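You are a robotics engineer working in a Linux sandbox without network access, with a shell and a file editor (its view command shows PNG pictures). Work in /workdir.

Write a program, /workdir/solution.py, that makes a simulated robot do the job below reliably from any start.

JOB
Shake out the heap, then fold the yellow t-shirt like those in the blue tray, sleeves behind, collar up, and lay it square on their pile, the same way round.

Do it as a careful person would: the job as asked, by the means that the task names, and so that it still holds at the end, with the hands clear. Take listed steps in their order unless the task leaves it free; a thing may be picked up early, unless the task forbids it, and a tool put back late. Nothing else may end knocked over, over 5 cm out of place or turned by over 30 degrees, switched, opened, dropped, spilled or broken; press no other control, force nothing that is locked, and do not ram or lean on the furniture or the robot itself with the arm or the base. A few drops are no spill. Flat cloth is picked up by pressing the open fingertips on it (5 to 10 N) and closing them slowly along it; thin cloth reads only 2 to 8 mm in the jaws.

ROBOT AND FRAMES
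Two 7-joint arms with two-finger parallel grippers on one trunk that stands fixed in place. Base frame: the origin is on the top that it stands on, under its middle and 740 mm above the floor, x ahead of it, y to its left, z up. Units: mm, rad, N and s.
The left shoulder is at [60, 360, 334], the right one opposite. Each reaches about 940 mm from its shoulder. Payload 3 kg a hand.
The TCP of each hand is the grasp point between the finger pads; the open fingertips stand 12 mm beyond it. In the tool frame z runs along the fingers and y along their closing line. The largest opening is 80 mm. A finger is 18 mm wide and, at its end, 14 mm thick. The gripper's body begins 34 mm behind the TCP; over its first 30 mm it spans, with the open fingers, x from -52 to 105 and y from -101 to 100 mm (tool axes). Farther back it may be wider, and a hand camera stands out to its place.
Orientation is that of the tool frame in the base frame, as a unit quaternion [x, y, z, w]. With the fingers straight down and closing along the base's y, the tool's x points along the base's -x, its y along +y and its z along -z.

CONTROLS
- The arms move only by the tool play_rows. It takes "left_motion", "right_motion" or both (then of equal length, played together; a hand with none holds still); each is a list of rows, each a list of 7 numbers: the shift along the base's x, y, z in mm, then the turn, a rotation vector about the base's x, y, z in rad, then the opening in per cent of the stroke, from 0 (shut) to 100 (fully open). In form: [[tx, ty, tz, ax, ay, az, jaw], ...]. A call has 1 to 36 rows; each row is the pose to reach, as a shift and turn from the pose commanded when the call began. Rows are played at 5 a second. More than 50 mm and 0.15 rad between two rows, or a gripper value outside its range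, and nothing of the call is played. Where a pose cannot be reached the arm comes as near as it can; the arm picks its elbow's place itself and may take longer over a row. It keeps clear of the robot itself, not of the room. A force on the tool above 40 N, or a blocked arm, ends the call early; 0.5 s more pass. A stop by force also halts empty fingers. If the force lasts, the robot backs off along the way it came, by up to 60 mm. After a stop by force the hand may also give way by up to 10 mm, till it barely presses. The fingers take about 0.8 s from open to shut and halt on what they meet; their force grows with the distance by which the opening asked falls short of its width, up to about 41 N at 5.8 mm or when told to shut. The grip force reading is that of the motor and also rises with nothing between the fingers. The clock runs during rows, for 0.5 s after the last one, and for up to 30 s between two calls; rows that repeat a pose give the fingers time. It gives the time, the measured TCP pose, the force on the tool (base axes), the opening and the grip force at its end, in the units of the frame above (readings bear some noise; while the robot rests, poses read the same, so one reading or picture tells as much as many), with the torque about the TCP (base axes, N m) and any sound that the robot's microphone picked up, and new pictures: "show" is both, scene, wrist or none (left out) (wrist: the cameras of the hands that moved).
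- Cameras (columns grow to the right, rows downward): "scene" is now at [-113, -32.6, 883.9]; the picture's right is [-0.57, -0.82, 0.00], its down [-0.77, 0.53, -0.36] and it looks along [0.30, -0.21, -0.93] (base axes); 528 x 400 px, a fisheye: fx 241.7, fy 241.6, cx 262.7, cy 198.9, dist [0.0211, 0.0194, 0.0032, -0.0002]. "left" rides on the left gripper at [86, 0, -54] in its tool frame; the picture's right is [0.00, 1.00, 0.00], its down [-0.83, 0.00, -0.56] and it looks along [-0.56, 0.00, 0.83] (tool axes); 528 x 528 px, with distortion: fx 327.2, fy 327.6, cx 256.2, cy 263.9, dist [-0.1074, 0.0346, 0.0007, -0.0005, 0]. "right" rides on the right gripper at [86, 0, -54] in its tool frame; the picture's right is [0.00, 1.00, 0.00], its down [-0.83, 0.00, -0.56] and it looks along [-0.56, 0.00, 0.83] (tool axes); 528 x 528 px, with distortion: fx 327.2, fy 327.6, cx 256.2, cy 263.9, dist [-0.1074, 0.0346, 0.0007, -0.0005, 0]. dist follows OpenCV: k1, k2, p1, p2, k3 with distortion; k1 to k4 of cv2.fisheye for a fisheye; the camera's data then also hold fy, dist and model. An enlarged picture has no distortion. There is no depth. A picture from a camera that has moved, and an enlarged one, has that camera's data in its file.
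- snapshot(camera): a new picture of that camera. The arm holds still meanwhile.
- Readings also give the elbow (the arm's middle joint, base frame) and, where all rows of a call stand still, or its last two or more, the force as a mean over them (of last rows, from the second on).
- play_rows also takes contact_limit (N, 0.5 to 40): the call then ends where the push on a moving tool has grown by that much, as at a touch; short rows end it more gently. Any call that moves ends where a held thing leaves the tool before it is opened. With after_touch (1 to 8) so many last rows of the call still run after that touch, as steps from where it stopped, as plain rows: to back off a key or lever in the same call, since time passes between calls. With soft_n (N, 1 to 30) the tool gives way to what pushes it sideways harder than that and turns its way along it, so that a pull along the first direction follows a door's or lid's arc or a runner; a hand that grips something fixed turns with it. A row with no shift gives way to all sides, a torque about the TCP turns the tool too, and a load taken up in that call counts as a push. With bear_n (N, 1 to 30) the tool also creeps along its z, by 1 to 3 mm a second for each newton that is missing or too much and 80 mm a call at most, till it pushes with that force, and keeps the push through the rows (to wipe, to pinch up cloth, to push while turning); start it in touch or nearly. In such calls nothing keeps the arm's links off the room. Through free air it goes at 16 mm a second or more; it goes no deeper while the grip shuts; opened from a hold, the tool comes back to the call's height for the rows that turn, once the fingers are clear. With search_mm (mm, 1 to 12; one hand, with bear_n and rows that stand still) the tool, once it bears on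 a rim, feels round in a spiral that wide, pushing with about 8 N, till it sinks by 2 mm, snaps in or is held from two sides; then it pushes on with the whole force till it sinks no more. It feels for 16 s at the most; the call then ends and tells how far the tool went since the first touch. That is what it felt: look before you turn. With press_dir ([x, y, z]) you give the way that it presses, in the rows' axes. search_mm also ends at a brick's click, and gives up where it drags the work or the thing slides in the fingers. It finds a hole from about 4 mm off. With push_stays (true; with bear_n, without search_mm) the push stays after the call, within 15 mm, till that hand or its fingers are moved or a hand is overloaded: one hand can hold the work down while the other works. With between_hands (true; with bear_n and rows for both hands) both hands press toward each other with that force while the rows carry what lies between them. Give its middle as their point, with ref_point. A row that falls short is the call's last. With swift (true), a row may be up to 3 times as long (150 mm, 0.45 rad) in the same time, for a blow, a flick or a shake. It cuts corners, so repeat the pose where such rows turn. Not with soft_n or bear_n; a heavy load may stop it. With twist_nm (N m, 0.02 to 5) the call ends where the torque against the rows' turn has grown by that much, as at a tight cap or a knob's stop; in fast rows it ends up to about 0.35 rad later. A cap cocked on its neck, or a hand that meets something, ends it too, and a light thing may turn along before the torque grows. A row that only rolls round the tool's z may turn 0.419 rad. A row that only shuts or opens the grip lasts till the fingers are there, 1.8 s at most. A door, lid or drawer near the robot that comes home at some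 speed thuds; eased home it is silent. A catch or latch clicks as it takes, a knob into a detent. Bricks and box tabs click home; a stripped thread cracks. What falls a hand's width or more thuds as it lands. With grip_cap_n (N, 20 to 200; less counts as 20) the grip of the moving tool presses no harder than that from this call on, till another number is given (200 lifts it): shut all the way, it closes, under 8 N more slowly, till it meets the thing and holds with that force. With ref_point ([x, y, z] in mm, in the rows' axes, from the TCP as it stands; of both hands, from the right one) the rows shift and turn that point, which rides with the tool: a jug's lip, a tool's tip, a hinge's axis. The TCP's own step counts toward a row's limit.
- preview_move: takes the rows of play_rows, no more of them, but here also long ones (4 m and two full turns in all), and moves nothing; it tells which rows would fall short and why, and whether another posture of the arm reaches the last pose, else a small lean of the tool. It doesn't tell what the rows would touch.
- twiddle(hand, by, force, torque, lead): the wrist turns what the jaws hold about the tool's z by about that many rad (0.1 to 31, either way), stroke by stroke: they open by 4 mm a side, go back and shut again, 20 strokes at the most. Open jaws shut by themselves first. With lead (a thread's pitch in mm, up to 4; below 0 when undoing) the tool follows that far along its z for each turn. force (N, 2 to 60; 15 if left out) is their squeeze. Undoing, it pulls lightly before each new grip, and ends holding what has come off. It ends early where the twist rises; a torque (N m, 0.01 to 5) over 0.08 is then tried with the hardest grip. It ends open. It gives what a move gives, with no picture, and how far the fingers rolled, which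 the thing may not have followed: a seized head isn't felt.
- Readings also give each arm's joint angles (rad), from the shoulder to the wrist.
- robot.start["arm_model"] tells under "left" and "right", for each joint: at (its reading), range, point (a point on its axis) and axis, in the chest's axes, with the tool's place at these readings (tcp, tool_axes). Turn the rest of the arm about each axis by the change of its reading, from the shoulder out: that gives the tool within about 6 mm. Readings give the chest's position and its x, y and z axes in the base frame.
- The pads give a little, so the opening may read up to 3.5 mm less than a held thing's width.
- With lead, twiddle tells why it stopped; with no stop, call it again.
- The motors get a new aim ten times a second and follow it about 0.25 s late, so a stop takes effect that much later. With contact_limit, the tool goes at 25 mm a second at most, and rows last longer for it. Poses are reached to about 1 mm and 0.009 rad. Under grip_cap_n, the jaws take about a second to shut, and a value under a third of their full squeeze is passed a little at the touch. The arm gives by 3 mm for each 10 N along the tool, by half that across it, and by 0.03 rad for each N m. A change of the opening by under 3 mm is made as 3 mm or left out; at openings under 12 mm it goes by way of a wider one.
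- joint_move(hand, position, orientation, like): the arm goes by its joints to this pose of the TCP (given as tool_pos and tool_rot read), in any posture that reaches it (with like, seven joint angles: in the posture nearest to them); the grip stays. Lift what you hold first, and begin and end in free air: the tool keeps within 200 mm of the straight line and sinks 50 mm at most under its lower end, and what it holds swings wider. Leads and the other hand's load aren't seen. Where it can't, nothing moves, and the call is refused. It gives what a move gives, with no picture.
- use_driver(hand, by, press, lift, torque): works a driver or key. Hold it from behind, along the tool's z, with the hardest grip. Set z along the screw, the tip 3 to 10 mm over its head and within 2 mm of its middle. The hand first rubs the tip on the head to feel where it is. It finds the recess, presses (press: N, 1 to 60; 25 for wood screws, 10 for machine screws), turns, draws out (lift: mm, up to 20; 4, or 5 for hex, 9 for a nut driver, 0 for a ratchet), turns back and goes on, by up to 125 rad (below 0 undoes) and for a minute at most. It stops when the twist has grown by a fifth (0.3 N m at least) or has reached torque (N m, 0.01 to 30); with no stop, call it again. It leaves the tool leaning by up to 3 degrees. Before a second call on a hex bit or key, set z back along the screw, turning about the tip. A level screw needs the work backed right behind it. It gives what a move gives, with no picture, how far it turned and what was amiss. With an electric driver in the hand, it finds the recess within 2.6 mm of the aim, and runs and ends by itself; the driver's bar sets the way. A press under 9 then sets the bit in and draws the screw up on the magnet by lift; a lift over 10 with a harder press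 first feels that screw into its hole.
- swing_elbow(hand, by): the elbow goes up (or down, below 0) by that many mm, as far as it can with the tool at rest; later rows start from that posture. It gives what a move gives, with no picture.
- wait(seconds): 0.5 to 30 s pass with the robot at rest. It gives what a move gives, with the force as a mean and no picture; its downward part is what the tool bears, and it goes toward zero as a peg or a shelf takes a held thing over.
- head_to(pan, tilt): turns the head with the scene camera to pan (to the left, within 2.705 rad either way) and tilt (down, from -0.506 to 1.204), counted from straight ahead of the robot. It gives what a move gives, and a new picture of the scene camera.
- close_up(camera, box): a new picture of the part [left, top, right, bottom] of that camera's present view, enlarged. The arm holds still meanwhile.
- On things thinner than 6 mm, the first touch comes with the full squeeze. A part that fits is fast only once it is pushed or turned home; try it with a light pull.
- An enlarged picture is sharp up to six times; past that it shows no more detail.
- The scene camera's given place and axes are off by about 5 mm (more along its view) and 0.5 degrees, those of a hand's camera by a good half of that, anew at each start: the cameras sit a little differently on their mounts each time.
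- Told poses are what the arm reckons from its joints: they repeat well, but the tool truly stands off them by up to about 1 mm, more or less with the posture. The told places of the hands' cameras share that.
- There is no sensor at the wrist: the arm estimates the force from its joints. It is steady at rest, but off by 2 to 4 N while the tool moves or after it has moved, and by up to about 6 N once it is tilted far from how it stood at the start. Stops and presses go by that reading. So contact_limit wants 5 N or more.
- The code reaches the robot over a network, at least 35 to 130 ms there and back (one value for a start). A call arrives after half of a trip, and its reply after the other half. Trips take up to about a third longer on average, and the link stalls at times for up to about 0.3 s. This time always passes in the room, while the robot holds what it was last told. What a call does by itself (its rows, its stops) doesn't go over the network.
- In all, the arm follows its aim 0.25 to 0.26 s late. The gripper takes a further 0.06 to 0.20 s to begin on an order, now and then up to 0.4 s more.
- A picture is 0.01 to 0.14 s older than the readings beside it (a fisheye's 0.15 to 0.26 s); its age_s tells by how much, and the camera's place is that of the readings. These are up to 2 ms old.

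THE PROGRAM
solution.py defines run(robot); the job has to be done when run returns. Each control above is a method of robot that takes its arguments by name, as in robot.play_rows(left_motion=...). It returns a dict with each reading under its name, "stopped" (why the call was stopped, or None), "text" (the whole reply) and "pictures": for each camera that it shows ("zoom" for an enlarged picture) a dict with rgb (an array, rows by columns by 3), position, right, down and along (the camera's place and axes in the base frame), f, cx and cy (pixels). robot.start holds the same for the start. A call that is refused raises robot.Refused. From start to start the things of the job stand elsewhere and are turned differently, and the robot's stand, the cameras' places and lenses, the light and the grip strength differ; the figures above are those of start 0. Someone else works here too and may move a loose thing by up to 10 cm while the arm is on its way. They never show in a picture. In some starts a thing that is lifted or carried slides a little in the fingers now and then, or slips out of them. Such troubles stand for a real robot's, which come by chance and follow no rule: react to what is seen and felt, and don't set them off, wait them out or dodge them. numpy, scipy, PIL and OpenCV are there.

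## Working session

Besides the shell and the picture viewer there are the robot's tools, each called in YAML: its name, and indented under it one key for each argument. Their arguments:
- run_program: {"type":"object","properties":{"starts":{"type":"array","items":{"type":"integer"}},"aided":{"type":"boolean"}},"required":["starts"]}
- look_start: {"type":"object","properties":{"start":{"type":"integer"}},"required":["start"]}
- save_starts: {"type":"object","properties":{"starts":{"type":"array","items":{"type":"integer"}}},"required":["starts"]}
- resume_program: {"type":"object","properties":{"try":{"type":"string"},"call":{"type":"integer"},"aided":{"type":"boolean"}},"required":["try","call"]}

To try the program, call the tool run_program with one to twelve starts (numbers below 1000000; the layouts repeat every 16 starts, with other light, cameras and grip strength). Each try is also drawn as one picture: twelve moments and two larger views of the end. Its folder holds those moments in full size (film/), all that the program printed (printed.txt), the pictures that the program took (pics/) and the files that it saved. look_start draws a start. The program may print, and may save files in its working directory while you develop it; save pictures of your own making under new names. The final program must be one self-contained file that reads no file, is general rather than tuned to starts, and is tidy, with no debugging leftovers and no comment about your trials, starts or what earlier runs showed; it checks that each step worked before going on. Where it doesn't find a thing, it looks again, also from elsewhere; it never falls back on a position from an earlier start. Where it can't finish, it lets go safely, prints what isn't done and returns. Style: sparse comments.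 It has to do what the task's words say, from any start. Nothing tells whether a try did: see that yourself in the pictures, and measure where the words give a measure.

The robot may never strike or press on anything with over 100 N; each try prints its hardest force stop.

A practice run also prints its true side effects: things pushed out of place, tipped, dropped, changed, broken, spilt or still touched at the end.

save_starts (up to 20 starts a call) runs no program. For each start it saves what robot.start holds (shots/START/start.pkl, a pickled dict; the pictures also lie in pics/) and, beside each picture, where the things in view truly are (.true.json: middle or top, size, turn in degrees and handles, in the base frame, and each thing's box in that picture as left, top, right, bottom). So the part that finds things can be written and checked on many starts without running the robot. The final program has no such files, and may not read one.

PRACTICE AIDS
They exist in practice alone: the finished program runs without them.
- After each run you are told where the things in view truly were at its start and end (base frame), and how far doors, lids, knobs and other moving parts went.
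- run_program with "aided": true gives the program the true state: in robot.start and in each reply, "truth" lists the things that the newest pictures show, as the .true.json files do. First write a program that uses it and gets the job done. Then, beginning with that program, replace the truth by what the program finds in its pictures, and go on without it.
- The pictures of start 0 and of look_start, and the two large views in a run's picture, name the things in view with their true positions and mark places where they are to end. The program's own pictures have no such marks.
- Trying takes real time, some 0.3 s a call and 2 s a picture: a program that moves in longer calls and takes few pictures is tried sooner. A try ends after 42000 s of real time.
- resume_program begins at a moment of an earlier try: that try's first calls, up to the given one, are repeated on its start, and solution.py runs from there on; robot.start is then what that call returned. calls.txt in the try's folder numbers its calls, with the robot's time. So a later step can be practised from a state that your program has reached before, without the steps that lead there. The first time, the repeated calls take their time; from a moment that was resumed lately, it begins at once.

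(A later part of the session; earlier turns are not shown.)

run_program:
  starts: [144,162,159,148,152,140,99,150,137,154,142,109]
  aided: true

```text
start 144: the program ran to its end; ended at 615 s after 361 calls; force stops 0; side effects: shirt on the floor; shirt tray was pushed out of place; picture: runs/031_start144/film.png
truly, at the start (base frame, mm): yellow t-shirt middle [271.0, 30.0, 31.0], its own corners (two of the hem, then the upper outer ends) [[269.0, 74.0, 2.0], [302.0, 24.0, 1.0], [354.0, -11.0, 1.0], [212.0, 40.0, 1.0]], the middle of its top edge [297.0, -21.0, 22.0], 20% lying open; folded yellow t-shirt middle [550.0, 160.0, 35.0], turned 47.0 degrees; folded yellow t-shirt middle [539.0, 163.0, 14.0], turned 45.0 degrees; shirt tray middle [549.0, 154.0, 6.0], turned 46.0 degrees
truly, at the end (base frame, mm): yellow t-shirt middle [726.0, -335.0, -719.0], its own corners (two of the hem, then the upper outer ends) [[773.0, -401.0, -738.0], [749.0, -423.0, -738.0], [643.0, -416.0, -738.0], [729.0, -272.0, -739.0]], the middle of its top edge [600.0, -276.0, -737.0], 28% lying open; folded yellow t-shirt middle [317.0, -274.0, 14.0], turned 44.0 degrees; folded yellow t-shirt middle [328.0, -285.0, 35.0], turned 47.0 degrees; shirt tray middle [327.0, -281.0, 6.0], turned 46.0 degrees
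quit

start 162: the program ran to its end; ended at 623 s after 376 calls; force stops 0; side effects: shirt on the floor; shirt tray was pushed out of place; picture: runs/031_start162/film.png
truly, at the start (base frame, mm): yellow t-shirt middle [454.0, 375.0, 31.0], its own corners (two of the hem, then the upper outer ends) [[444.0, 417.0, 2.0], [485.0, 374.0, 1.0], [543.0, 348.0, 1.0], [394.0, 374.0, 1.0]], the middle of its top edge [489.0, 328.0, 22.0], 20% lying open
truly, at the end (base frame, mm): yellow t-shirt middle [686.0, -317.0, -718.0], its own corners (two of the hem, then the upper outer ends) [[653.0, -285.0, -739.0], [713.0, -267.0, -739.0], [741.0, -248.0, -739.0], [685.0, -419.0, -739.0]], the middle of its top edge [743.0, -382.0, -711.0], 26% lying open; folded yellow t-shirt middle [639.0, 261.0, 35.0], turned 44.0 degrees; folded yellow t-shirt middle [630.0, 266.0, 14.0], turned 42.0 degrees; shirt tray middle [650.0, 259.0, 6.0], turned 44.0 degrees
quit

start 159: the program ran to its end; ended at 572 s after 349 calls; force stops 0; side effects: shirt on the floor; shirt tray was pushed out of place; picture: runs/031_start159/film.png
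truly, at the start (base frame, mm): yellow t-shirt middle [189.0, 78.0, 31.0], its own corners (two of the hem, then the upper outer ends) [[179.0, 120.0, 2.0], [220.0, 78.0, 1.0], [278.0, 53.0, 1.0], [129.0, 77.0, 1.0]], the middle of its top edge [224.0, 32.0, 22.0], 20% lying open; folded yellow t-shirt middle [531.0, 117.0, 35.0], turned 42.0 degrees; folded yellow t-shirt middle [524.0, 124.0, 14.0], turned 39.0 degrees; shirt tray middle [529.0, 111.0, 6.0], turned 41.0 degrees
truly, at the end (base frame, mm): yellow t-shirt middle [493.0, -297.0, -723.0], its own corners (two of the hem, then the upper outer ends) [[453.0, -238.0, -738.0], [586.0, -249.0, -738.0], [555.0, -295.0, -690.0], [442.0, -361.0, -739.0]], the middle of its top edge [582.0, -387.0, -722.0], 30% lying open; folded yellow t-shirt middle [409.0, -99.0, 35.0], turned 12.0 degrees; folded yellow t-shirt middle [402.0, -95.0, 14.0], turned 10.0 degrees; shirt tray middle [405.0, -103.0, 6.0], turned 11.0 degrees
quit

start 148: the program ran to its end; ended at 597 s after 357 calls; force stops 4, the hardest at 40 N; side effects: shirt on the floor; picture: runs/031_start148/film.png
truly, at the start (base frame, mm): yellow t-shirt middle [334.0, -119.0, 31.0], its own corners (two of the hem, then the upper outer ends) [[376.0, -107.0, 2.0], [334.0, -150.0, 1.0], [310.0, -208.0, 1.0], [332.0, -58.0, 1.0]], the middle of its top edge [289.0, -155.0, 22.0], 20% lying open; folded yellow t-shirt middle [406.0, -439.0, 35.0], turned -46.0 degrees; folded yellow t-shirt middle [412.0, -430.0, 14.0], turned -48.0 degrees; shirt tray middle [401.0, -437.0, 6.0], turned -47.0 degrees
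truly, at the end (base frame, mm): folded yellow t-shirt middle [414.0, -424.0, 14.0], turned -48.0 degrees; folded yellow t-shirt middle [410.0, -433.0, 35.0], turned -45.0 degrees; shirt tray middle [402.0, -435.0, 6.0], turned -47.0 degrees
quit

start 152: the program ran to its end; ended at 603 s after 346 calls; force stops 7, the hardest at 41 N; side effects: shirt on the floor; picture: runs/031_start152/film.png
truly, at the start (base frame, mm): yellow t-shirt middle [330.0, -91.0, 31.0], its own corners (two of the hem, then the upper outer ends) [[373.0, -86.0, 2.0], [326.0, -122.0, 1.0], [294.0, -176.0, 1.0], [336.0, -31.0, 1.0]], the middle of its top edge [280.0, -121.0, 22.0], 20% lying open; folded yellow t-shirt middle [420.0, -425.0, 35.0], turned -41.0 degrees; folded yellow t-shirt middle [424.0, -411.0, 14.0], turned -44.0 degrees; shirt tray middle [414.0, -424.0, 6.0], turned -42.0 degrees
truly, at the end (base frame, mm): yellow t-shirt middle [752.0, 359.0, -720.0], its own corners (two of the hem, then the upper outer ends) [[750.0, 443.0, -738.0], [758.0, 368.0, -737.0], [892.0, 368.0, -737.0], [702.0, 382.0, -739.0]], the middle of its top edge [787.0, 281.0, -729.0], 27% lying open; folded yellow t-shirt middle [429.0, -404.0, 14.0], turned -43.0 degrees; shirt tray middle [419.0, -420.0, 6.0], turned -42.0 degrees; folded yellow t-shirt middle [426.0, -418.0, 35.0], turned -40.0 degrees
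quit

start 140: the program ran to its end; ended at 645 s after 352 calls; force stops 2, the hardest at 40 N; side effects: shirt on the floor; shirt tray was pushed out of place; shirt pile is still touched; picture: runs/031_start140/film.png
truly, at the start (base frame, mm): yellow t-shirt middle [362.0, -110.0, 31.0], its own corners (two of the hem, then the upper outer ends) [[405.0, -104.0, 2.0], [358.0, -141.0, 1.0], [327.0, -196.0, 1.0], [367.0, -50.0, 1.0]], the middle of its top edge [312.0, -141.0, 22.0], 20% lying open; folded yellow t-shirt middle [354.0, -483.0, 35.0], turned -43.0 degrees; folded yellow t-shirt middle [358.0, -473.0, 14.0], turned -46.0 degrees; shirt tray middle [349.0, -482.0, 6.0], turned -45.0 degrees
truly, at the end (base frame, mm): yellow t-shirt middle [773.0, 387.0, -722.0], its own corners (two of the hem, then the upper outer ends) [[681.0, 421.0, -738.0], [832.0, 505.0, -738.0], [891.0, 386.0, -727.0], [822.0, 329.0, -739.0]], the middle of its top edge [738.0, 265.0, -712.0], 29% lying open; folded yellow t-shirt middle [377.0, -92.0, 34.0], turned 34.0 degrees; shirt tray middle [380.0, -102.0, 6.0], turned 31.0 degrees; folded yellow t-shirt middle [373.0, -85.0, 14.0], turned 31.0 degrees
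quit

start 99: the program ran to its end; ended at 605 s after 351 calls; force stops 9, the hardest at 47 N; side effects: shirt on the floor; shirt tray is still touched; picture: runs/031_start99/film.png
truly, at the start (base frame, mm): yellow t-shirt middle [345.0, -93.0, 31.0], its own corners (two of the hem, then the upper outer ends) [[388.0, -84.0, 2.0], [344.0, -124.0, 1.0], [316.0, -181.0, 1.0], [346.0, -33.0, 1.0]], the middle of its top edge [298.0, -127.0, 22.0], 20% lying open; folded yellow t-shirt middle [410.0, -444.0, 35.0], turned -44.0 degrees; folded yellow t-shirt middle [414.0, -434.0, 14.0], turned -46.0 degrees; shirt tray middle [405.0, -443.0, 6.0], turned -45.0 degrees
truly, at the end (base frame, mm): yellow t-shirt middle [726.0, 332.0, -725.0], its own corners (two of the hem, then the upper outer ends) [[713.0, 426.0, -738.0], [805.0, 379.0, -738.0], [866.0, 310.0, -721.0], [596.0, 333.0, -734.0]], the middle of its top edge [747.0, 228.0, -735.0], 34% lying open; shirt tray middle [407.0, -443.0, 6.0], turned -44.0 degrees; folded yellow t-shirt middle [417.0, -435.0, 35.0], turned -41.0 degrees; folded yellow t-shirt middle [421.0, -423.0, 14.0], turned -44.0 degrees
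quit

start 150: the program ran to its end; ended at 636 s after 362 calls; force stops 0; side effects: shirt on the floor; shirt tray was pushed out of place; shirt tray is still touched; picture: runs/031_start150/film.png
truly, at the start (base frame, mm): yellow t-shirt middle [515.0, 283.0, 31.0], its own corners (two of the hem, then the upper outer ends) [[529.0, 324.0, 2.0], [541.0, 266.0, 1.0], [577.0, 214.0, 1.0], [464.0, 314.0, 1.0]], the middle of its top edge [521.0, 225.0, 22.0], 20% lying open
truly, at the end (base frame, mm): yellow t-shirt middle [672.0, -250.0, -718.0], its own corners (two of the hem, then the upper outer ends) [[628.0, -188.0, -739.0], [674.0, -156.0, -738.0], [779.0, -170.0, -720.0], [676.0, -329.0, -739.0]], the middle of its top edge [751.0, -336.0, -735.0], 28% lying open; shirt tray middle [620.0, 291.0, 6.0], turned 47.0 degrees; folded yellow t-shirt middle [621.0, 296.0, 35.0], turned 48.0 degrees; folded yellow t-shirt middle [609.0, 300.0, 14.0], turned 45.0 degrees
quit

start 137: the program ran to its end; ended at 648 s after 372 calls; force stops 1, the hardest at 40 N; side effects: shirt on the floor; picture: runs/031_start137/film.png
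truly, at the start (base frame, mm): yellow t-shirt middle [519.0, 374.0, 31.0], its own corners (two of the hem, then the upper outer ends) [[520.0, 418.0, 2.0], [548.0, 365.0, 1.0], [597.0, 325.0, 1.0], [460.0, 390.0, 1.0]], the middle of its top edge [540.0, 320.0, 22.0], 20% lying open
truly, at the end (base frame, mm): yellow t-shirt middle [655.0, -227.0, -720.0], its own corners (two of the hem, then the upper outer ends) [[607.0, -240.0, -738.0], [715.0, -180.0, -738.0], [776.0, -290.0, -734.0], [619.0, -254.0, -739.0]], the middle of its top edge [650.0, -343.0, -731.0], 27% lying open
quit

start 154: the program ran to its end; ended at 234 s after 130 calls; force stops 0; side effects: shirt tray is still touched; picture: runs/031_start154/film.png
truly, at the start (base frame, mm): yellow t-shirt middle [364.0, 270.0, 31.0], its own corners (two of the hem, then the upper outer ends) [[325.0, 289.0, 2.0], [385.0, 294.0, 1.0], [441.0, 322.0, 1.0], [327.0, 223.0, 1.0]], the middle of its top edge [422.0, 267.0, 22.0], 20% lying open; folded yellow t-shirt middle [509.0, 543.0, 35.0], turned 93.0 degrees; folded yellow t-shirt middle [497.0, 537.0, 14.0], turned 91.0 degrees; shirt tray middle [512.0, 538.0, 6.0], turned 92.0 degrees
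truly, at the end (base frame, mm): yellow t-shirt middle [576.0, 70.0, 20.0], its own corners (two of the hem, then the upper outer ends) [[516.0, 186.0, 21.0], [580.0, 164.0, 24.0], [631.0, 101.0, 1.0], [605.0, 91.0, 1.0]], the middle of its top edge [592.0, -60.0, 2.0], 27% lying open; shirt tray middle [509.0, 540.0, 6.0], turned 93.0 degrees; folded yellow t-shirt middle [506.0, 544.0, 35.0], turned 94.0 degrees; folded yellow t-shirt middle [493.0, 537.0, 14.0], turned 91.0 degrees
quit

start 142: the program ran to its end; ended at 638 s after 381 calls; force stops 0; side effects: shirt on the floor; picture: runs/031_start142/film.png
truly, at the start (base frame, mm): yellow t-shirt middle [377.0, 376.0, 31.0], its own corners (two of the hem, then the upper outer ends) [[349.0, 409.0, 2.0], [405.0, 390.0, 1.0], [468.0, 394.0, 1.0], [324.0, 348.0, 1.0]], the middle of its top edge [430.0, 352.0, 22.0], 20% lying open; folded yellow t-shirt middle [421.0, 648.0, 35.0], turned 93.0 degrees; folded yellow t-shirt middle [410.0, 643.0, 14.0], turned 90.0 degrees; shirt tray middle [424.0, 644.0, 6.0], turned 91.0 degrees
truly, at the end (base frame, mm): yellow t-shirt middle [950.0, 271.0, -711.0], its own corners (two of the hem, then the upper outer ends) [[980.0, 299.0, -738.0], [936.0, 348.0, -738.0], [841.0, 366.0, -727.0], [1052.0, 263.0, -739.0]], the middle of its top edge [986.0, 273.0, -711.0], 19% lying open; folded yellow t-shirt middle [420.0, 647.0, 35.0], turned 93.0 degrees; folded yellow t-shirt middle [410.0, 641.0, 14.0], turned 90.0 degrees; shirt tray middle [424.0, 642.0, 6.0], turned 91.0 degrees
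quit

start 109: the program ran to its end; ended at 118 s after 69 calls; force stops 0; side effects: shirt is still touched; picture: runs/031_start109/film.png
truly, at the start (base frame, mm): yellow t-shirt middle [348.0, 249.0, 31.0], its own corners (two of the hem, then the upper outer ends) [[314.0, 275.0, 2.0], [373.0, 268.0, 1.0], [433.0, 285.0, 1.0], [302.0, 210.0, 1.0]], the middle of its top edge [405.0, 236.0, 22.0], 20% lying open; folded yellow t-shirt middle [525.0, 535.0, 35.0], turned 89.0 degrees; folded yellow t-shirt middle [515.0, 533.0, 14.0], turned 87.0 degrees; shirt tray middle [528.0, 531.0, 6.0], turned 88.0 degrees
truly, at the end (base frame, mm): yellow t-shirt middle [507.0, -65.0, 22.0], its own corners (two of the hem, then the upper outer ends) [[612.0, 22.0, 13.0], [645.0, -100.0, 5.0], [518.0, -107.0, 28.0], [506.0, -58.0, 36.0]], the middle of its top edge [305.0, -82.0, 3.0], 25% lying open
quit
```

```bash
cd /workdir; grep -h "HYB\|SETBACK" runs/031_start*/log.txt | cut -c1-200 | head -80; ls runs | tail -15; wc -l src/*.py
```

```text
[21 29s] HYB dropped [ 880. -300.  480.]
[48 82s] HYB hang ok
[17 27s] HYB dropped [ 620. -240.  480.]
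[41 70s] HYB hang ok
[158 281s] HYB 8 hem 1 from 41 t 211 shifts 3 done []
[266 469s] HYB 9 shoulders 1 from 158 t 188 shifts 3 done []
[22 33s] HYB dropped [760. 300. 480.]
[49 85s] HYB hang ok
[163 296s] HYB 8 hem 1 from 49 t 210 shifts 3 done []
[271 495s] HYB 9 shoulders 1 from 163 t 199 shifts 3 done []
[18 26s] HYB dropped [880. 300. 480.]
[42 72s] HYB hang ok
[140 242s] HYB 8 hem 1 from 42 t 169 shifts 2 done []
[238 395s] HYB 9 shoulders 1 from 140 t 154 shifts 2 done []
[329 550s] HYB 10 hem -1 from 238 t 155 shifts 2 done []
[19 30s] HYB dropped [ 720. -300.  480.]
[74 119s] HYB hang ok
[142 229s] HYB 9 shoulders 1 from 74 t 110 shifts 0 FAIL rejected parcel @parcel []
[168 274s] HYB 10 hem -1 from 142 t 45 shifts 0 FAIL rejected half @half []
[192 315s] HYB 11 shoulders -1 from 168 t 41 shifts 0 FAIL rejected half @half []
[217 358s] HYB 12 hem 1 from 192 t 43 shifts 0 FAIL rejected half @half []
[243 405s] HYB 13 shoulders 1 from 217 t 47 shifts 0 FAIL rejected half @half []
[269 452s] HYB 14 hem -1 from 243 t 47 shifts 0 FAIL rejected half @half []
[293 495s] HYB 15 shoulders -1 from 269 t 43 shifts 0 FAIL rejected half @half []
[317 537s] HYB 16 hem 1 from 293 t 42 shifts 0 FAIL rejected half @half []
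[338 578s] HYB 17 shoulders 1 from 317 t 41 shifts 0 FAIL relay @loose []
[19 28s] HYB dropped [740. 300. 480.]
[45 74s] HYB hang ok
[117 203s] SETBACK the folded shirt cannot be brought to the pile
[133 231s] SETBACK the folded shirt cannot be brought to the pile
[150 259s] SETBACK the folded shirt cannot be brought to the pile
[160 274s] HYB 9 shoulders 1 from 45 t 200 shifts 1 FAIL rejected parcel @parcel ['parcel:the folded shirt cannot be brought to the pil', 'parcel:the folded shirt cannot be brought to the pil', 'parce
[281 467s] HYB 10 hem -1 from 160 t 193 shifts 3 done []
[354 590s] HYB drawn
[19 27s] HYB dropped [ 660. -200.  480.]
[43 74s] HYB hang ok
[137 239s] HYB 9 shoulders 1 from 43 t 165 shifts 2 done []
[231 397s] HYB 10 hem -1 from 137 t 158 shifts 2 done []
[17 23s] HYB dropped [760. 300. 480.]
[42 70s] HYB hang ok
[82 126s] SETBACK a pose was out of reach
[93 146s] HYB 9 shoulders 1 from 42 t 76 shifts 0 FAIL rejected strip @strip ['strip:a pose was out of reach']
[207 352s] HYB 10 hem -1 from 93 t 206 shifts 3 done []
[316 554s] HYB 11 shoulders -1 from 207 t 202 shifts 3 done []
[17 24s] HYB dropped [ 880. -300.  480.]
[43 81s] HYB hang ok
[20 37s] HYB dropped [ 560. -300.  480.]
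[78 132s] HYB hang ok
[96 164s] HYB 9 shoulders 1 from 78 t 31 shifts 0 FAIL relay @loose []
[117 193s] HYB 10 hem -1 from 96 t 30 shifts 0 FAIL a pose was out of reach @loose []
[229 384s] HYB 11 shoulders -1 from 117 t 191 shifts 3 done []
[17 26s] HYB dropped [ 640. -220.  480.]
[43 74s] HYB hang ok
[61 101s] HYB 10 hem -1 from 43 t 27 shifts 0 FAIL relay @loose []
[83 130s] HYB 11 shoulders -1 from 61 t 29 shifts 0 FAIL relay @loose []
[108 166s] HYB 12 hem 1 from 83 t 35 shifts 0 FAIL relay @loose []
[212 354s] HYB 13 shoulders 1 from 108 t 188 shifts 3 done []
[230 382s] HYB 14 hem -1 from 212 t 28 shifts 0 FAIL relay @loose []
[261 424s] HYB 15 shoulders -1 from 230 t 43 shifts 0 FAIL relay @loose []
[292 473s] HYB 16 hem 1 from 261 t 48 shifts 0 FAIL relay @loose []
[19 31s] HYB dropped [760. 300. 480.]
[44 76s] HYB hang ok
[152 270s] HYB 6 hem -1 from 44 t 193 shifts 3 done []
[187 325s] SETBACK stopped in row 2 (left hand): the force on the tool passed its limit at 42 N (the readings are from after the stop); the commanded pose is now the measured one
[196 340s] HYB 7 shoulders -1 from 152 t 70 shifts 0 FAIL rejected strip @strip ['strip:stopped in row 2 (left hand): the force on th']
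[216 366s] HYB 8 hem 1 from 196 t 27 shifts 0 FAIL a pose was out of reach @loose []
[239 407s] SETBACK stopped in row 2 (left hand): the force on the tool passed its limit at 40 N (the readings are from after the stop); the commanded pose is now the measured one
[246 418s] HYB 9 shoulders 1 from 216 t 52 shifts 0 FAIL rejected half @half ['half:stopped in row 2 (left hand): the force on th']
030_start158
030_start159
030_start162
031_start109
031_start137
031_start140
031_start142
031_start144
031_start148
031_start150
031_start152
031_start154
031_start159
031_start162
031_start99
   416 src/a_see.py
   333 src/b_move.py
  1062 src/c_job.py
    90 src/d_dev.py
   125 src/e_var.py
     7 src/e_var_base.py
  2033 total
```

```bash
cd /workdir; cat src/b_move.py
```

```text
FAST, BRISK, EASY, SLOW = 115.0, 70.0, 45.0, 14.0  # mm a row
FINGERS_DOWN = Rotation.from_quat([0, 1, 0, 0])
TIP, FINGER = 12.0, 14.0
UPPER_ARM, FOREARM = 327.0, 393.0
DETOUR, NEARLY = 65.0, 42.0  # how far an arm may fall short of a pose on its way, and in a plan where none is better
# Balls (x, y, z, radius) that fill the hand and wrist, in the tool frame.
HAND_BALLS = np.array([(0, 0, -10, 28), (0, 68, -70, 38), (0, -68, -70, 38), (0, 0, -70, 42),
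                       (80, 0, -70, 35), (0, 0, -150, 50), (0, 0, -220, 54)], float)


def at(place=None, turn=None, jaw=None, rows=1):
    """A waypoint: TCP place, (yaw, pitch, roll) from fingers down, opening in mm. What is left out stays."""
    blank = [np.nan] * 3
    return vec(blank if place is None else place, blank if turn is None else turn, np.nan if jaw is None else jaw, rows)


def rotation(turn):
    return Rotation.from_euler("ZYX", turn, degrees=True) * FINGERS_DOWN


def drop_to_tips(turn, opening):
    """How far the lowest corner of the fingertips lies below the TCP."""
    corners = [(x, y * (opening / 2 + FINGER), TIP) for x in (-9, 9) for y in (-1, 1)]
    return -rotation(turn).apply(corners)[:, 2].min()


def tilted(turn, towards, degrees):
    """That turn, rolled so that the fingers point that much towards a side."""
    return vec(turn[:2], degrees * np.sign(left_of(direction(turn[0])) @ towards))


def balls(poses):
    return poses[:, None, :3] + np.einsum("nij,bj->nbi", rotation(poses[:, 3:6]).as_matrix(), HAND_BALLS[:, :3])


def radius(hand, place):
    return np.linalg.norm(place[..., :2] - SHOULDER[hand], axis=-1)


def azimuth(hand, place):
    return heading(place[..., :2] - SHOULDER[hand])


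def easy_yaw(hand, place):
    """The yaw that leaves the last joint in the middle of its range."""
    return azimuth(hand, place) - 45 * SIDE[hand]


def wrist_strain(hand, place, lean):
    """How far the wrist is out of easy range or too straight, or the elbow behind its base, at an outward lean."""
    a = np.radians(lean)
    out = radius(hand, place) - 207 * np.sin(a) - 88 * np.cos(a)
    up = place[..., 2] + 207 * np.cos(a) - 88 * np.sin(a) - 333
    span = np.hypot(out, up)
    bend = np.arccos(np.clip((UPPER_ARM**2 + span**2 - FOREARM**2) / (2 * UPPER_ARM * span), -1, 1))
    elbow_out, elbow_up = (UPPER_ARM * f(np.arctan2(up, out) + bend) for f in (np.cos, np.sin))
    wrist = np.degrees(np.arctan2(up - elbow_up, out - elbow_out)) + 78 - lean
    return (np.maximum(span - 680, 0) + np.maximum(250 - span, 0) + np.maximum(-40 - elbow_out, 0)
            + 0.5 * np.maximum(14 - wrist, 0))


def leaning(hand, place, yaw, level=False, apart=np.inf):
    """The turn with that yaw, leant no more than reach needs, and away from a hand that far ahead of it.

    Level keeps both fingertips at one height and the camera off the table.
    """
    leans = np.arange(-30.0, 46, 2)
    lean = np.radians(leans[np.argmin(wrist_strain(hand, place, leans) + 0.05 * np.abs(leans))])
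    ahead, aside = np.sin(lean) * direction(azimuth(hand, place) - yaw)
    roll = np.degrees(np.arcsin(aside))
    pitch = min(-np.degrees(np.arctan2(ahead, np.cos(lean))), max((apart - 205) / 5, -14))
    return vec(yaw, max(pitch, -16), np.clip(roll, -5, 5)) if level else vec(yaw, pitch, roll)


def off_the_feet(places):
    """The common shift that gives hands at these places room to rise beside their own arm's foot."""
    return vec(sum(unit(place[:2] - SHOULDER[hand]) * max(340 - radius(hand, place), 0) for hand, place in places.items()), 0)


def leaving(places, sweep=None):
    """The way of both opened hands off the cloth, sweeping their fingers out of it first."""
    start = np.zeros(3) if sweep is None else vec(sweep, 0)
    outward = off_the_feet({hand: place + start for hand, place in places.items()})
    steps = [(start, 3)] * (sweep is not None) + [(start + 20 * UP, 1), (start + outward + 75 * UP, 1)]
    return {hand: [at(place + step, rows=rows) for step, rows in steps] for hand, place in places.items()}


def lack(value, least):
    return np.maximum(least - value, 0)**2


def reach_cost(hand, place, z=0.0):
    """Some hundreds where a place at about that height is awkward to reach, over ten thousand where it cannot be."""
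    r = radius(hand, place)
    arm, post = unit(place - SHOULDER[hand]), POST - SHOULDER[hand]
    past_post = np.linalg.norm(post - np.clip(arm @ post, 0, r)[..., None] * arm, axis=-1)
    near = sum(weight * lack(r - 0.2 * z, least) for weight, least in ((0.03, 430), (0.3, 325), (3, 260)))
    return near + 2 * lack(past_post, 190) + lack(radius(OTHER[hand], place), 280) + 3 * lack(-r, -760)


def pair_cost(left, right, z=0.0):
    """Grows as two hands get out of easy reach or into the way of each other's arm."""
    apart = np.linalg.norm(left - right, axis=-1)
    lean = unit(left - right) * np.clip(0.6 * (205 - apart), 0, 40)[..., None]
    cost = reach_cost("left", left + lean, z) + reach_cost("right", right - lean, z)
    for hand, own, other in (("left", left, right), ("right", right, left)):
        arm = unit(own - SHOULDER[hand])
        aside = -SIDE[hand] * np.sum((other - own) * left_of(arm), -1)
        needed = np.clip(0.55 * (radius(hand, own) + 0.5 * z - 0.9 * apart - 394), 20, 0.4 * apart + 60)
        cost = cost + 3 * lack(aside, needed) * (np.sum((other - own) * arm, -1) < 0)
    return cost


def back_to_back(places):
    """Yaws that point the cameras away from each other, the jaws closing across the line between the hands."""
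    yaw = wrap(heading(places["left"][:2] - places["right"][:2]) - 90)
    return {"left": yaw - 90, "right": yaw + 90}


def joined(*parts):
    return {hand: [waypoint for part in parts for waypoint in part[hand]] for hand in parts[0]}


class Pinch:
    """At edge points, the inner finger rests on the cloth while the outer one, tilted down to the table, sweeps the edge in."""

    def __init__(self, table, edges, outward, yaws, width=36, over=3, tilt=4, thickness=4):
        self.again = lambda k: Pinch(table, edges, outward, yaws, width + 6 * k, over - 7 * k, tilt / (1 + k), thickness)
        self.approach, self.sweep, self.grips = {}, {}, {}
        self.apart = np.linalg.norm(edges["left"] - edges["right"]) if len(edges) == 2 else np.inf
        across = outward * np.cos(np.radians(tilt))
        clear = max(thickness - (width + FINGER) * np.sin(np.radians(tilt)), 0) + 2
        for hand, edge in edges.items():
            turn = tilted(leaning(hand, vec(edge, TIP), yaws[hand], True, self.apart), -outward, tilt)
            tip = rotation(turn).apply([0, 0, TIP])[:2]
            room = min(table.inside(edge) - FINGER, max(table.from_tray(edge + FINGER * outward) - 10, -25))
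            grip = self.grips[hand] = edge + min(over, room) * outward - width * across
            start, end = (vec(grip + gap / 2 * across - tip, drop_to_tips(turn, gap) + clear) for gap in (width, 1.5 * thickness))
            hover = vec(start[:2], np.interp(radius(hand, start), (350, 450), (P.get("hz", 72), 110))) + off_the_feet(edges)
            self.approach[hand] = [at(hover, turn, width), at(start + 25 * UP), at(start, rows=2)]
            self.sweep[hand] = [at(rows=3), at(end, jaw=1.5 * thickness, rows=5)]

    def then(self, *paths):
        return joined(self.approach, self.sweep, *paths)


class ForceStop(Setback):
    """The robot ended a move early."""


class Arms:
    def __init__(self, robot):
        self.robot, self.state = robot, robot.start
        self.aim = {hand: vec(np.zeros(6), min(self.gap(hand), 80)) for hand in HANDS}
        for hand in HANDS:
            self.reset(hand)

    def reset(self, hand):
        """Aim at where the hand is, with the angles told in the way nearest to the last aim."""
        yaw, pitch, roll = (self.turn(hand) * FINGERS_DOWN.inv()).as_euler("ZYX", degrees=True)
        last = self.aim[hand][3:6]
        change = min((wrap(turn - last) for turn in ((yaw, pitch, roll), (yaw + 180, 180 - pitch, roll + 180))), key=np.linalg.norm)
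        self.aim[hand] = vec(self.place(hand), last + change, self.aim[hand][6])

    def place(self, hand):
        return np.array(self.state[hand + "_tool_pos"], float)

    def turn(self, hand):
        return Rotation.from_quat(self.state[hand + "_tool_rot"])

    def gap(self, hand):
        return self.state[hand + "_finger_gap"]

    def holds(self, hand):
        return self.aim[hand][6] == 0 and self.gap(hand) > 0.6

    def call(self, name, **arguments):
        try:
            reply = getattr(self.robot, name)(**arguments)
        except self.robot.Refused as refusal:
            raise Setback(f"{name} was refused: {refusal}") from refusal
        if "left_tool_pos" in reply:
            self.state = reply
        return reply

    def picture(self, camera):
        picture = self.call("snapshot", camera=camera)["pictures"][camera]
        return dict(picture, last_row=350) if camera in HANDS else picture

    def enlarged(self, scene, point, half):
        """A close-up of the scene camera around a point."""
        middle = project(scene, point[None])[0]
        reach = np.clip(half * scene["f"] / np.linalg.norm(point - scene["position"]), 30, 190)
        rows, columns = scene["rgb"].shape[:2]
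        middle = np.clip(middle, reach, [columns - reach, rows - reach])
        box = [int(b) for b in (*(middle - reach), *(middle + reach))]
        return self.call("close_up", camera="scene", box=box)["pictures"]["zoom"]

    def plan(self, paths, step):
        """One pose a row for each hand, the hands passing their waypoints together."""
        poses = {hand: self.aim[hand][None] for hand in paths}
        for k in range(max(map(len, paths.values()))):
            lines, rows = {}, 1
            for hand, path in paths.items():
                start, waypoint = poses[hand][-1], path[k] if k < len(path) else at()
                line = np.linspace(start, np.where(np.isnan(waypoint[:7]), start, waypoint[:7]), 121)
                r = radius(hand, line)
                least = np.minimum(min(r[0], r[-1]), np.interp(line[:, 2], (150, 400), (345, 440)))
                line[:, :2] += unit(line[:, :2] - SHOULDER[hand]) * np.maximum(least - r, 0)[:, None]
                change = 120 * np.diff(line, axis=0)
                rows = max(rows, waypoint[7], np.linalg.norm(change[:, :3], axis=1).max() / step,
                           np.linalg.norm(change[0, 3:6]) / (6.8 * max(1, step / EASY)))
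                lines[hand] = line
            picks = np.linspace(0, 120, int(np.ceil(rows - 1e-6)) + 1)[1:]
            for hand, line in lines.items():
                poses[hand] = np.vstack([poses[hand], np.array([np.interp(picks, range(121), c) for c in line.T]).T])
        return {hand: p[1:] for hand, p in poses.items()}

    def rows(self, poses):
        return {hand + "_motion": np.c_[p[:, :3] - self.place(hand),
                                        (rotation(p[:, 3:6]) * self.turn(hand).inv()).as_rotvec(),
                                        np.clip(p[:, 6] / 0.8, 0, 100)].tolist() for hand, p in poses.items()}

    def hand_gap(self, poses):
        left, right = (balls(poses.get(hand, self.aim[hand][None])) for hand in HANDS)
        sizes = HAND_BALLS[:, 3]
        return np.min(np.linalg.norm(left[:, :, None] - right[:, None], axis=-1) - sizes[:, None] - sizes)

    def shortfall(self, paths):
        """Roughly how far the arms would fall short on these paths."""
        paths = {hand: [vec(waypoint[:7], 1) for waypoint in path] for hand, path in paths.items()}
        for step in (EASY, BRISK, 100.0, 140.0):
            poses = self.plan(paths, step)
            if len(next(iter(poses.values()))) <= 36:
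                break
        try:
            text = self.call("preview_move", **{name: rows[:36] for name, rows in self.rows(poses).items()})["text"]
        except Setback:
            return np.inf
        misses = re.findall(r"fall short: row ([\d, ]+).*?short by ([\d.]+) mm and ([\d.]+) rad", text)
        sizes = [12 * rows.count(",") + float(mm) + 150 * float(rad) + 1 for rows, mm, rad in misses]
        return 0.0 if "every row is in reach" in text else max(sizes, default=np.inf)

    def pick(self, choices, slack=0.0):
        """The first of some (paths, ...) that the arms can follow, or else the best within the slack."""
        least, best = slack, None
        for choice in choices:
            miss = self.shortfall(choice[0])
            if not miss:
                note("pick", [c is choice for c in choices].index(True), "of", len(choices))  #DEV
                return choice
            if miss < least:
                least, best = miss, choice
        note("pick NONE of", len(choices), least, best is not None)  #DEV
        return best

    def jump(self, hand, pose):
        """Go to a pose by the joints, ending with the elbow up; tells whether the arm could."""
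        base, wrist = SIDE[hand] * np.radians([-azimuth(hand, pose), pose[3] - azimuth(hand, pose)])
        try:
            reply = self.call("joint_move", hand=hand, position=pose[:3].tolist(), orientation=rotation(pose[3:6]).as_quat().tolist(),
                              like=[float(q) for q in (base, 0.1, 0, 2.2, 0, 0.9, wrist)])
        except Setback:
            return False
        self.aim[hand] = vec(pose[:6], self.aim[hand][6])
        if reply["stopped"]:
            self.reset(hand)
        return not reply["stopped"]

    def untwist(self, drift=0.35):
        """Over many moves the upper arms drift round; turn them back."""
        for hand in HANDS:
            if abs(self.state[hand + "_joint angles"][2]) > drift and self.place(hand)[2] > 90:
                self.jump(hand, self.aim[hand])

    def travel(self, poses):
        """Take empty hands through free air; arms that get stuck on the way go on by their joints."""
        try:
            self.move({hand: [pose] for hand, pose in poses.items()})
        except Setback:
            stuck = [hand for hand in sorted(poses, key=lambda h: -self.place(h)[2]) if not self.jump(hand, poses[hand])]
            note("JUMPED", stuck)  #DEV
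            if not all(self.jump(hand, poses[hand]) for hand in stuck):
                raise
        self.untwist()

    def move(self, paths, step=FAST, slack=22.0, **options):
        """Follow waypoints; the last has to be reached within the slack."""
        poses = self.plan(paths, step)
        if self.hand_gap(poses) < min(5, self.hand_gap({}) - 1):
            return self.move_in_turn(paths, step)
        if step > EASY:
            options["swift"] = True
        shortfalls = 0
        while len(next(iter(poses.values()))):
            turned = np.max([np.abs(p[:, 3:6] - self.aim[hand][3:6]).sum(1) for hand, p in poses.items()], 0)
            count = min(36, int(np.argmax(np.r_[turned, 999] > 170)))
            played, miss = self.play({hand: p[:count] for hand, p in poses.items()}, options)
            poses = {hand: p[played:] for hand, p in poses.items()}
            shortfalls += played < count
            if miss > (DETOUR if len(next(iter(poses.values()))) else slack) or shortfalls > 9:
                raise Setback("a pose was out of reach")
            if played < count:
                poses = self.plan({hand: [vec(pose, 1) for pose in p] for hand, p in poses.items()}, step)

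    def move_in_turn(self, paths, step):
        clear = [hand for hand in paths if self.hand_gap(self.plan({hand: paths[hand]}, step)) > 5]
        if len(paths) < 2 or not clear or any(map(self.holds, HANDS)):
            raise Setback("the hands would meet")
        for hand in (clear[0], OTHER[clear[0]]):
            self.move({hand: paths[hand]}, step)

    def play(self, poses, options):
        """Play rows; tells how many were played and by how much the last of them fell short."""
        reply = self.call("play_rows", **self.rows(poses), **options)
        poses = {hand: np.vstack([self.aim[hand], p]) for hand, p in poses.items()}
        miss = np.max([np.linalg.norm(p[:, :3] - self.place(hand), axis=1)
                       + 100 * (rotation(p[:, 3:6]) * self.turn(hand).inv()).magnitude() for hand, p in poses.items()], 0)
        last, short = len(miss) - 1, re.search(r"out of reach.*?row (\d+)", reply["text"])
        if reply["stopped"]:
            last -= np.argmin(miss[::-1])
        elif short:
            last = min(int(short[1]), last)
        for hand, p in poses.items():
            self.aim[hand] = vec(self.place(hand), p[last, 3:]) if reply["stopped"] or short or miss[last] > 15 else p[last]
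            twist = (rotation(p[last, 3:6]) * self.turn(hand).inv()).magnitude()
            if twist > (0.025 if short else 0.04) and abs(abs(p[last, 4]) - 90) > 15:
                self.reset(hand)
        if reply["stopped"] and "(arm near" not in reply["stopped"]:  # an arm that only lagged behind may go on
            raise ForceStop(reply["stopped"])
        return last, miss[last]
```

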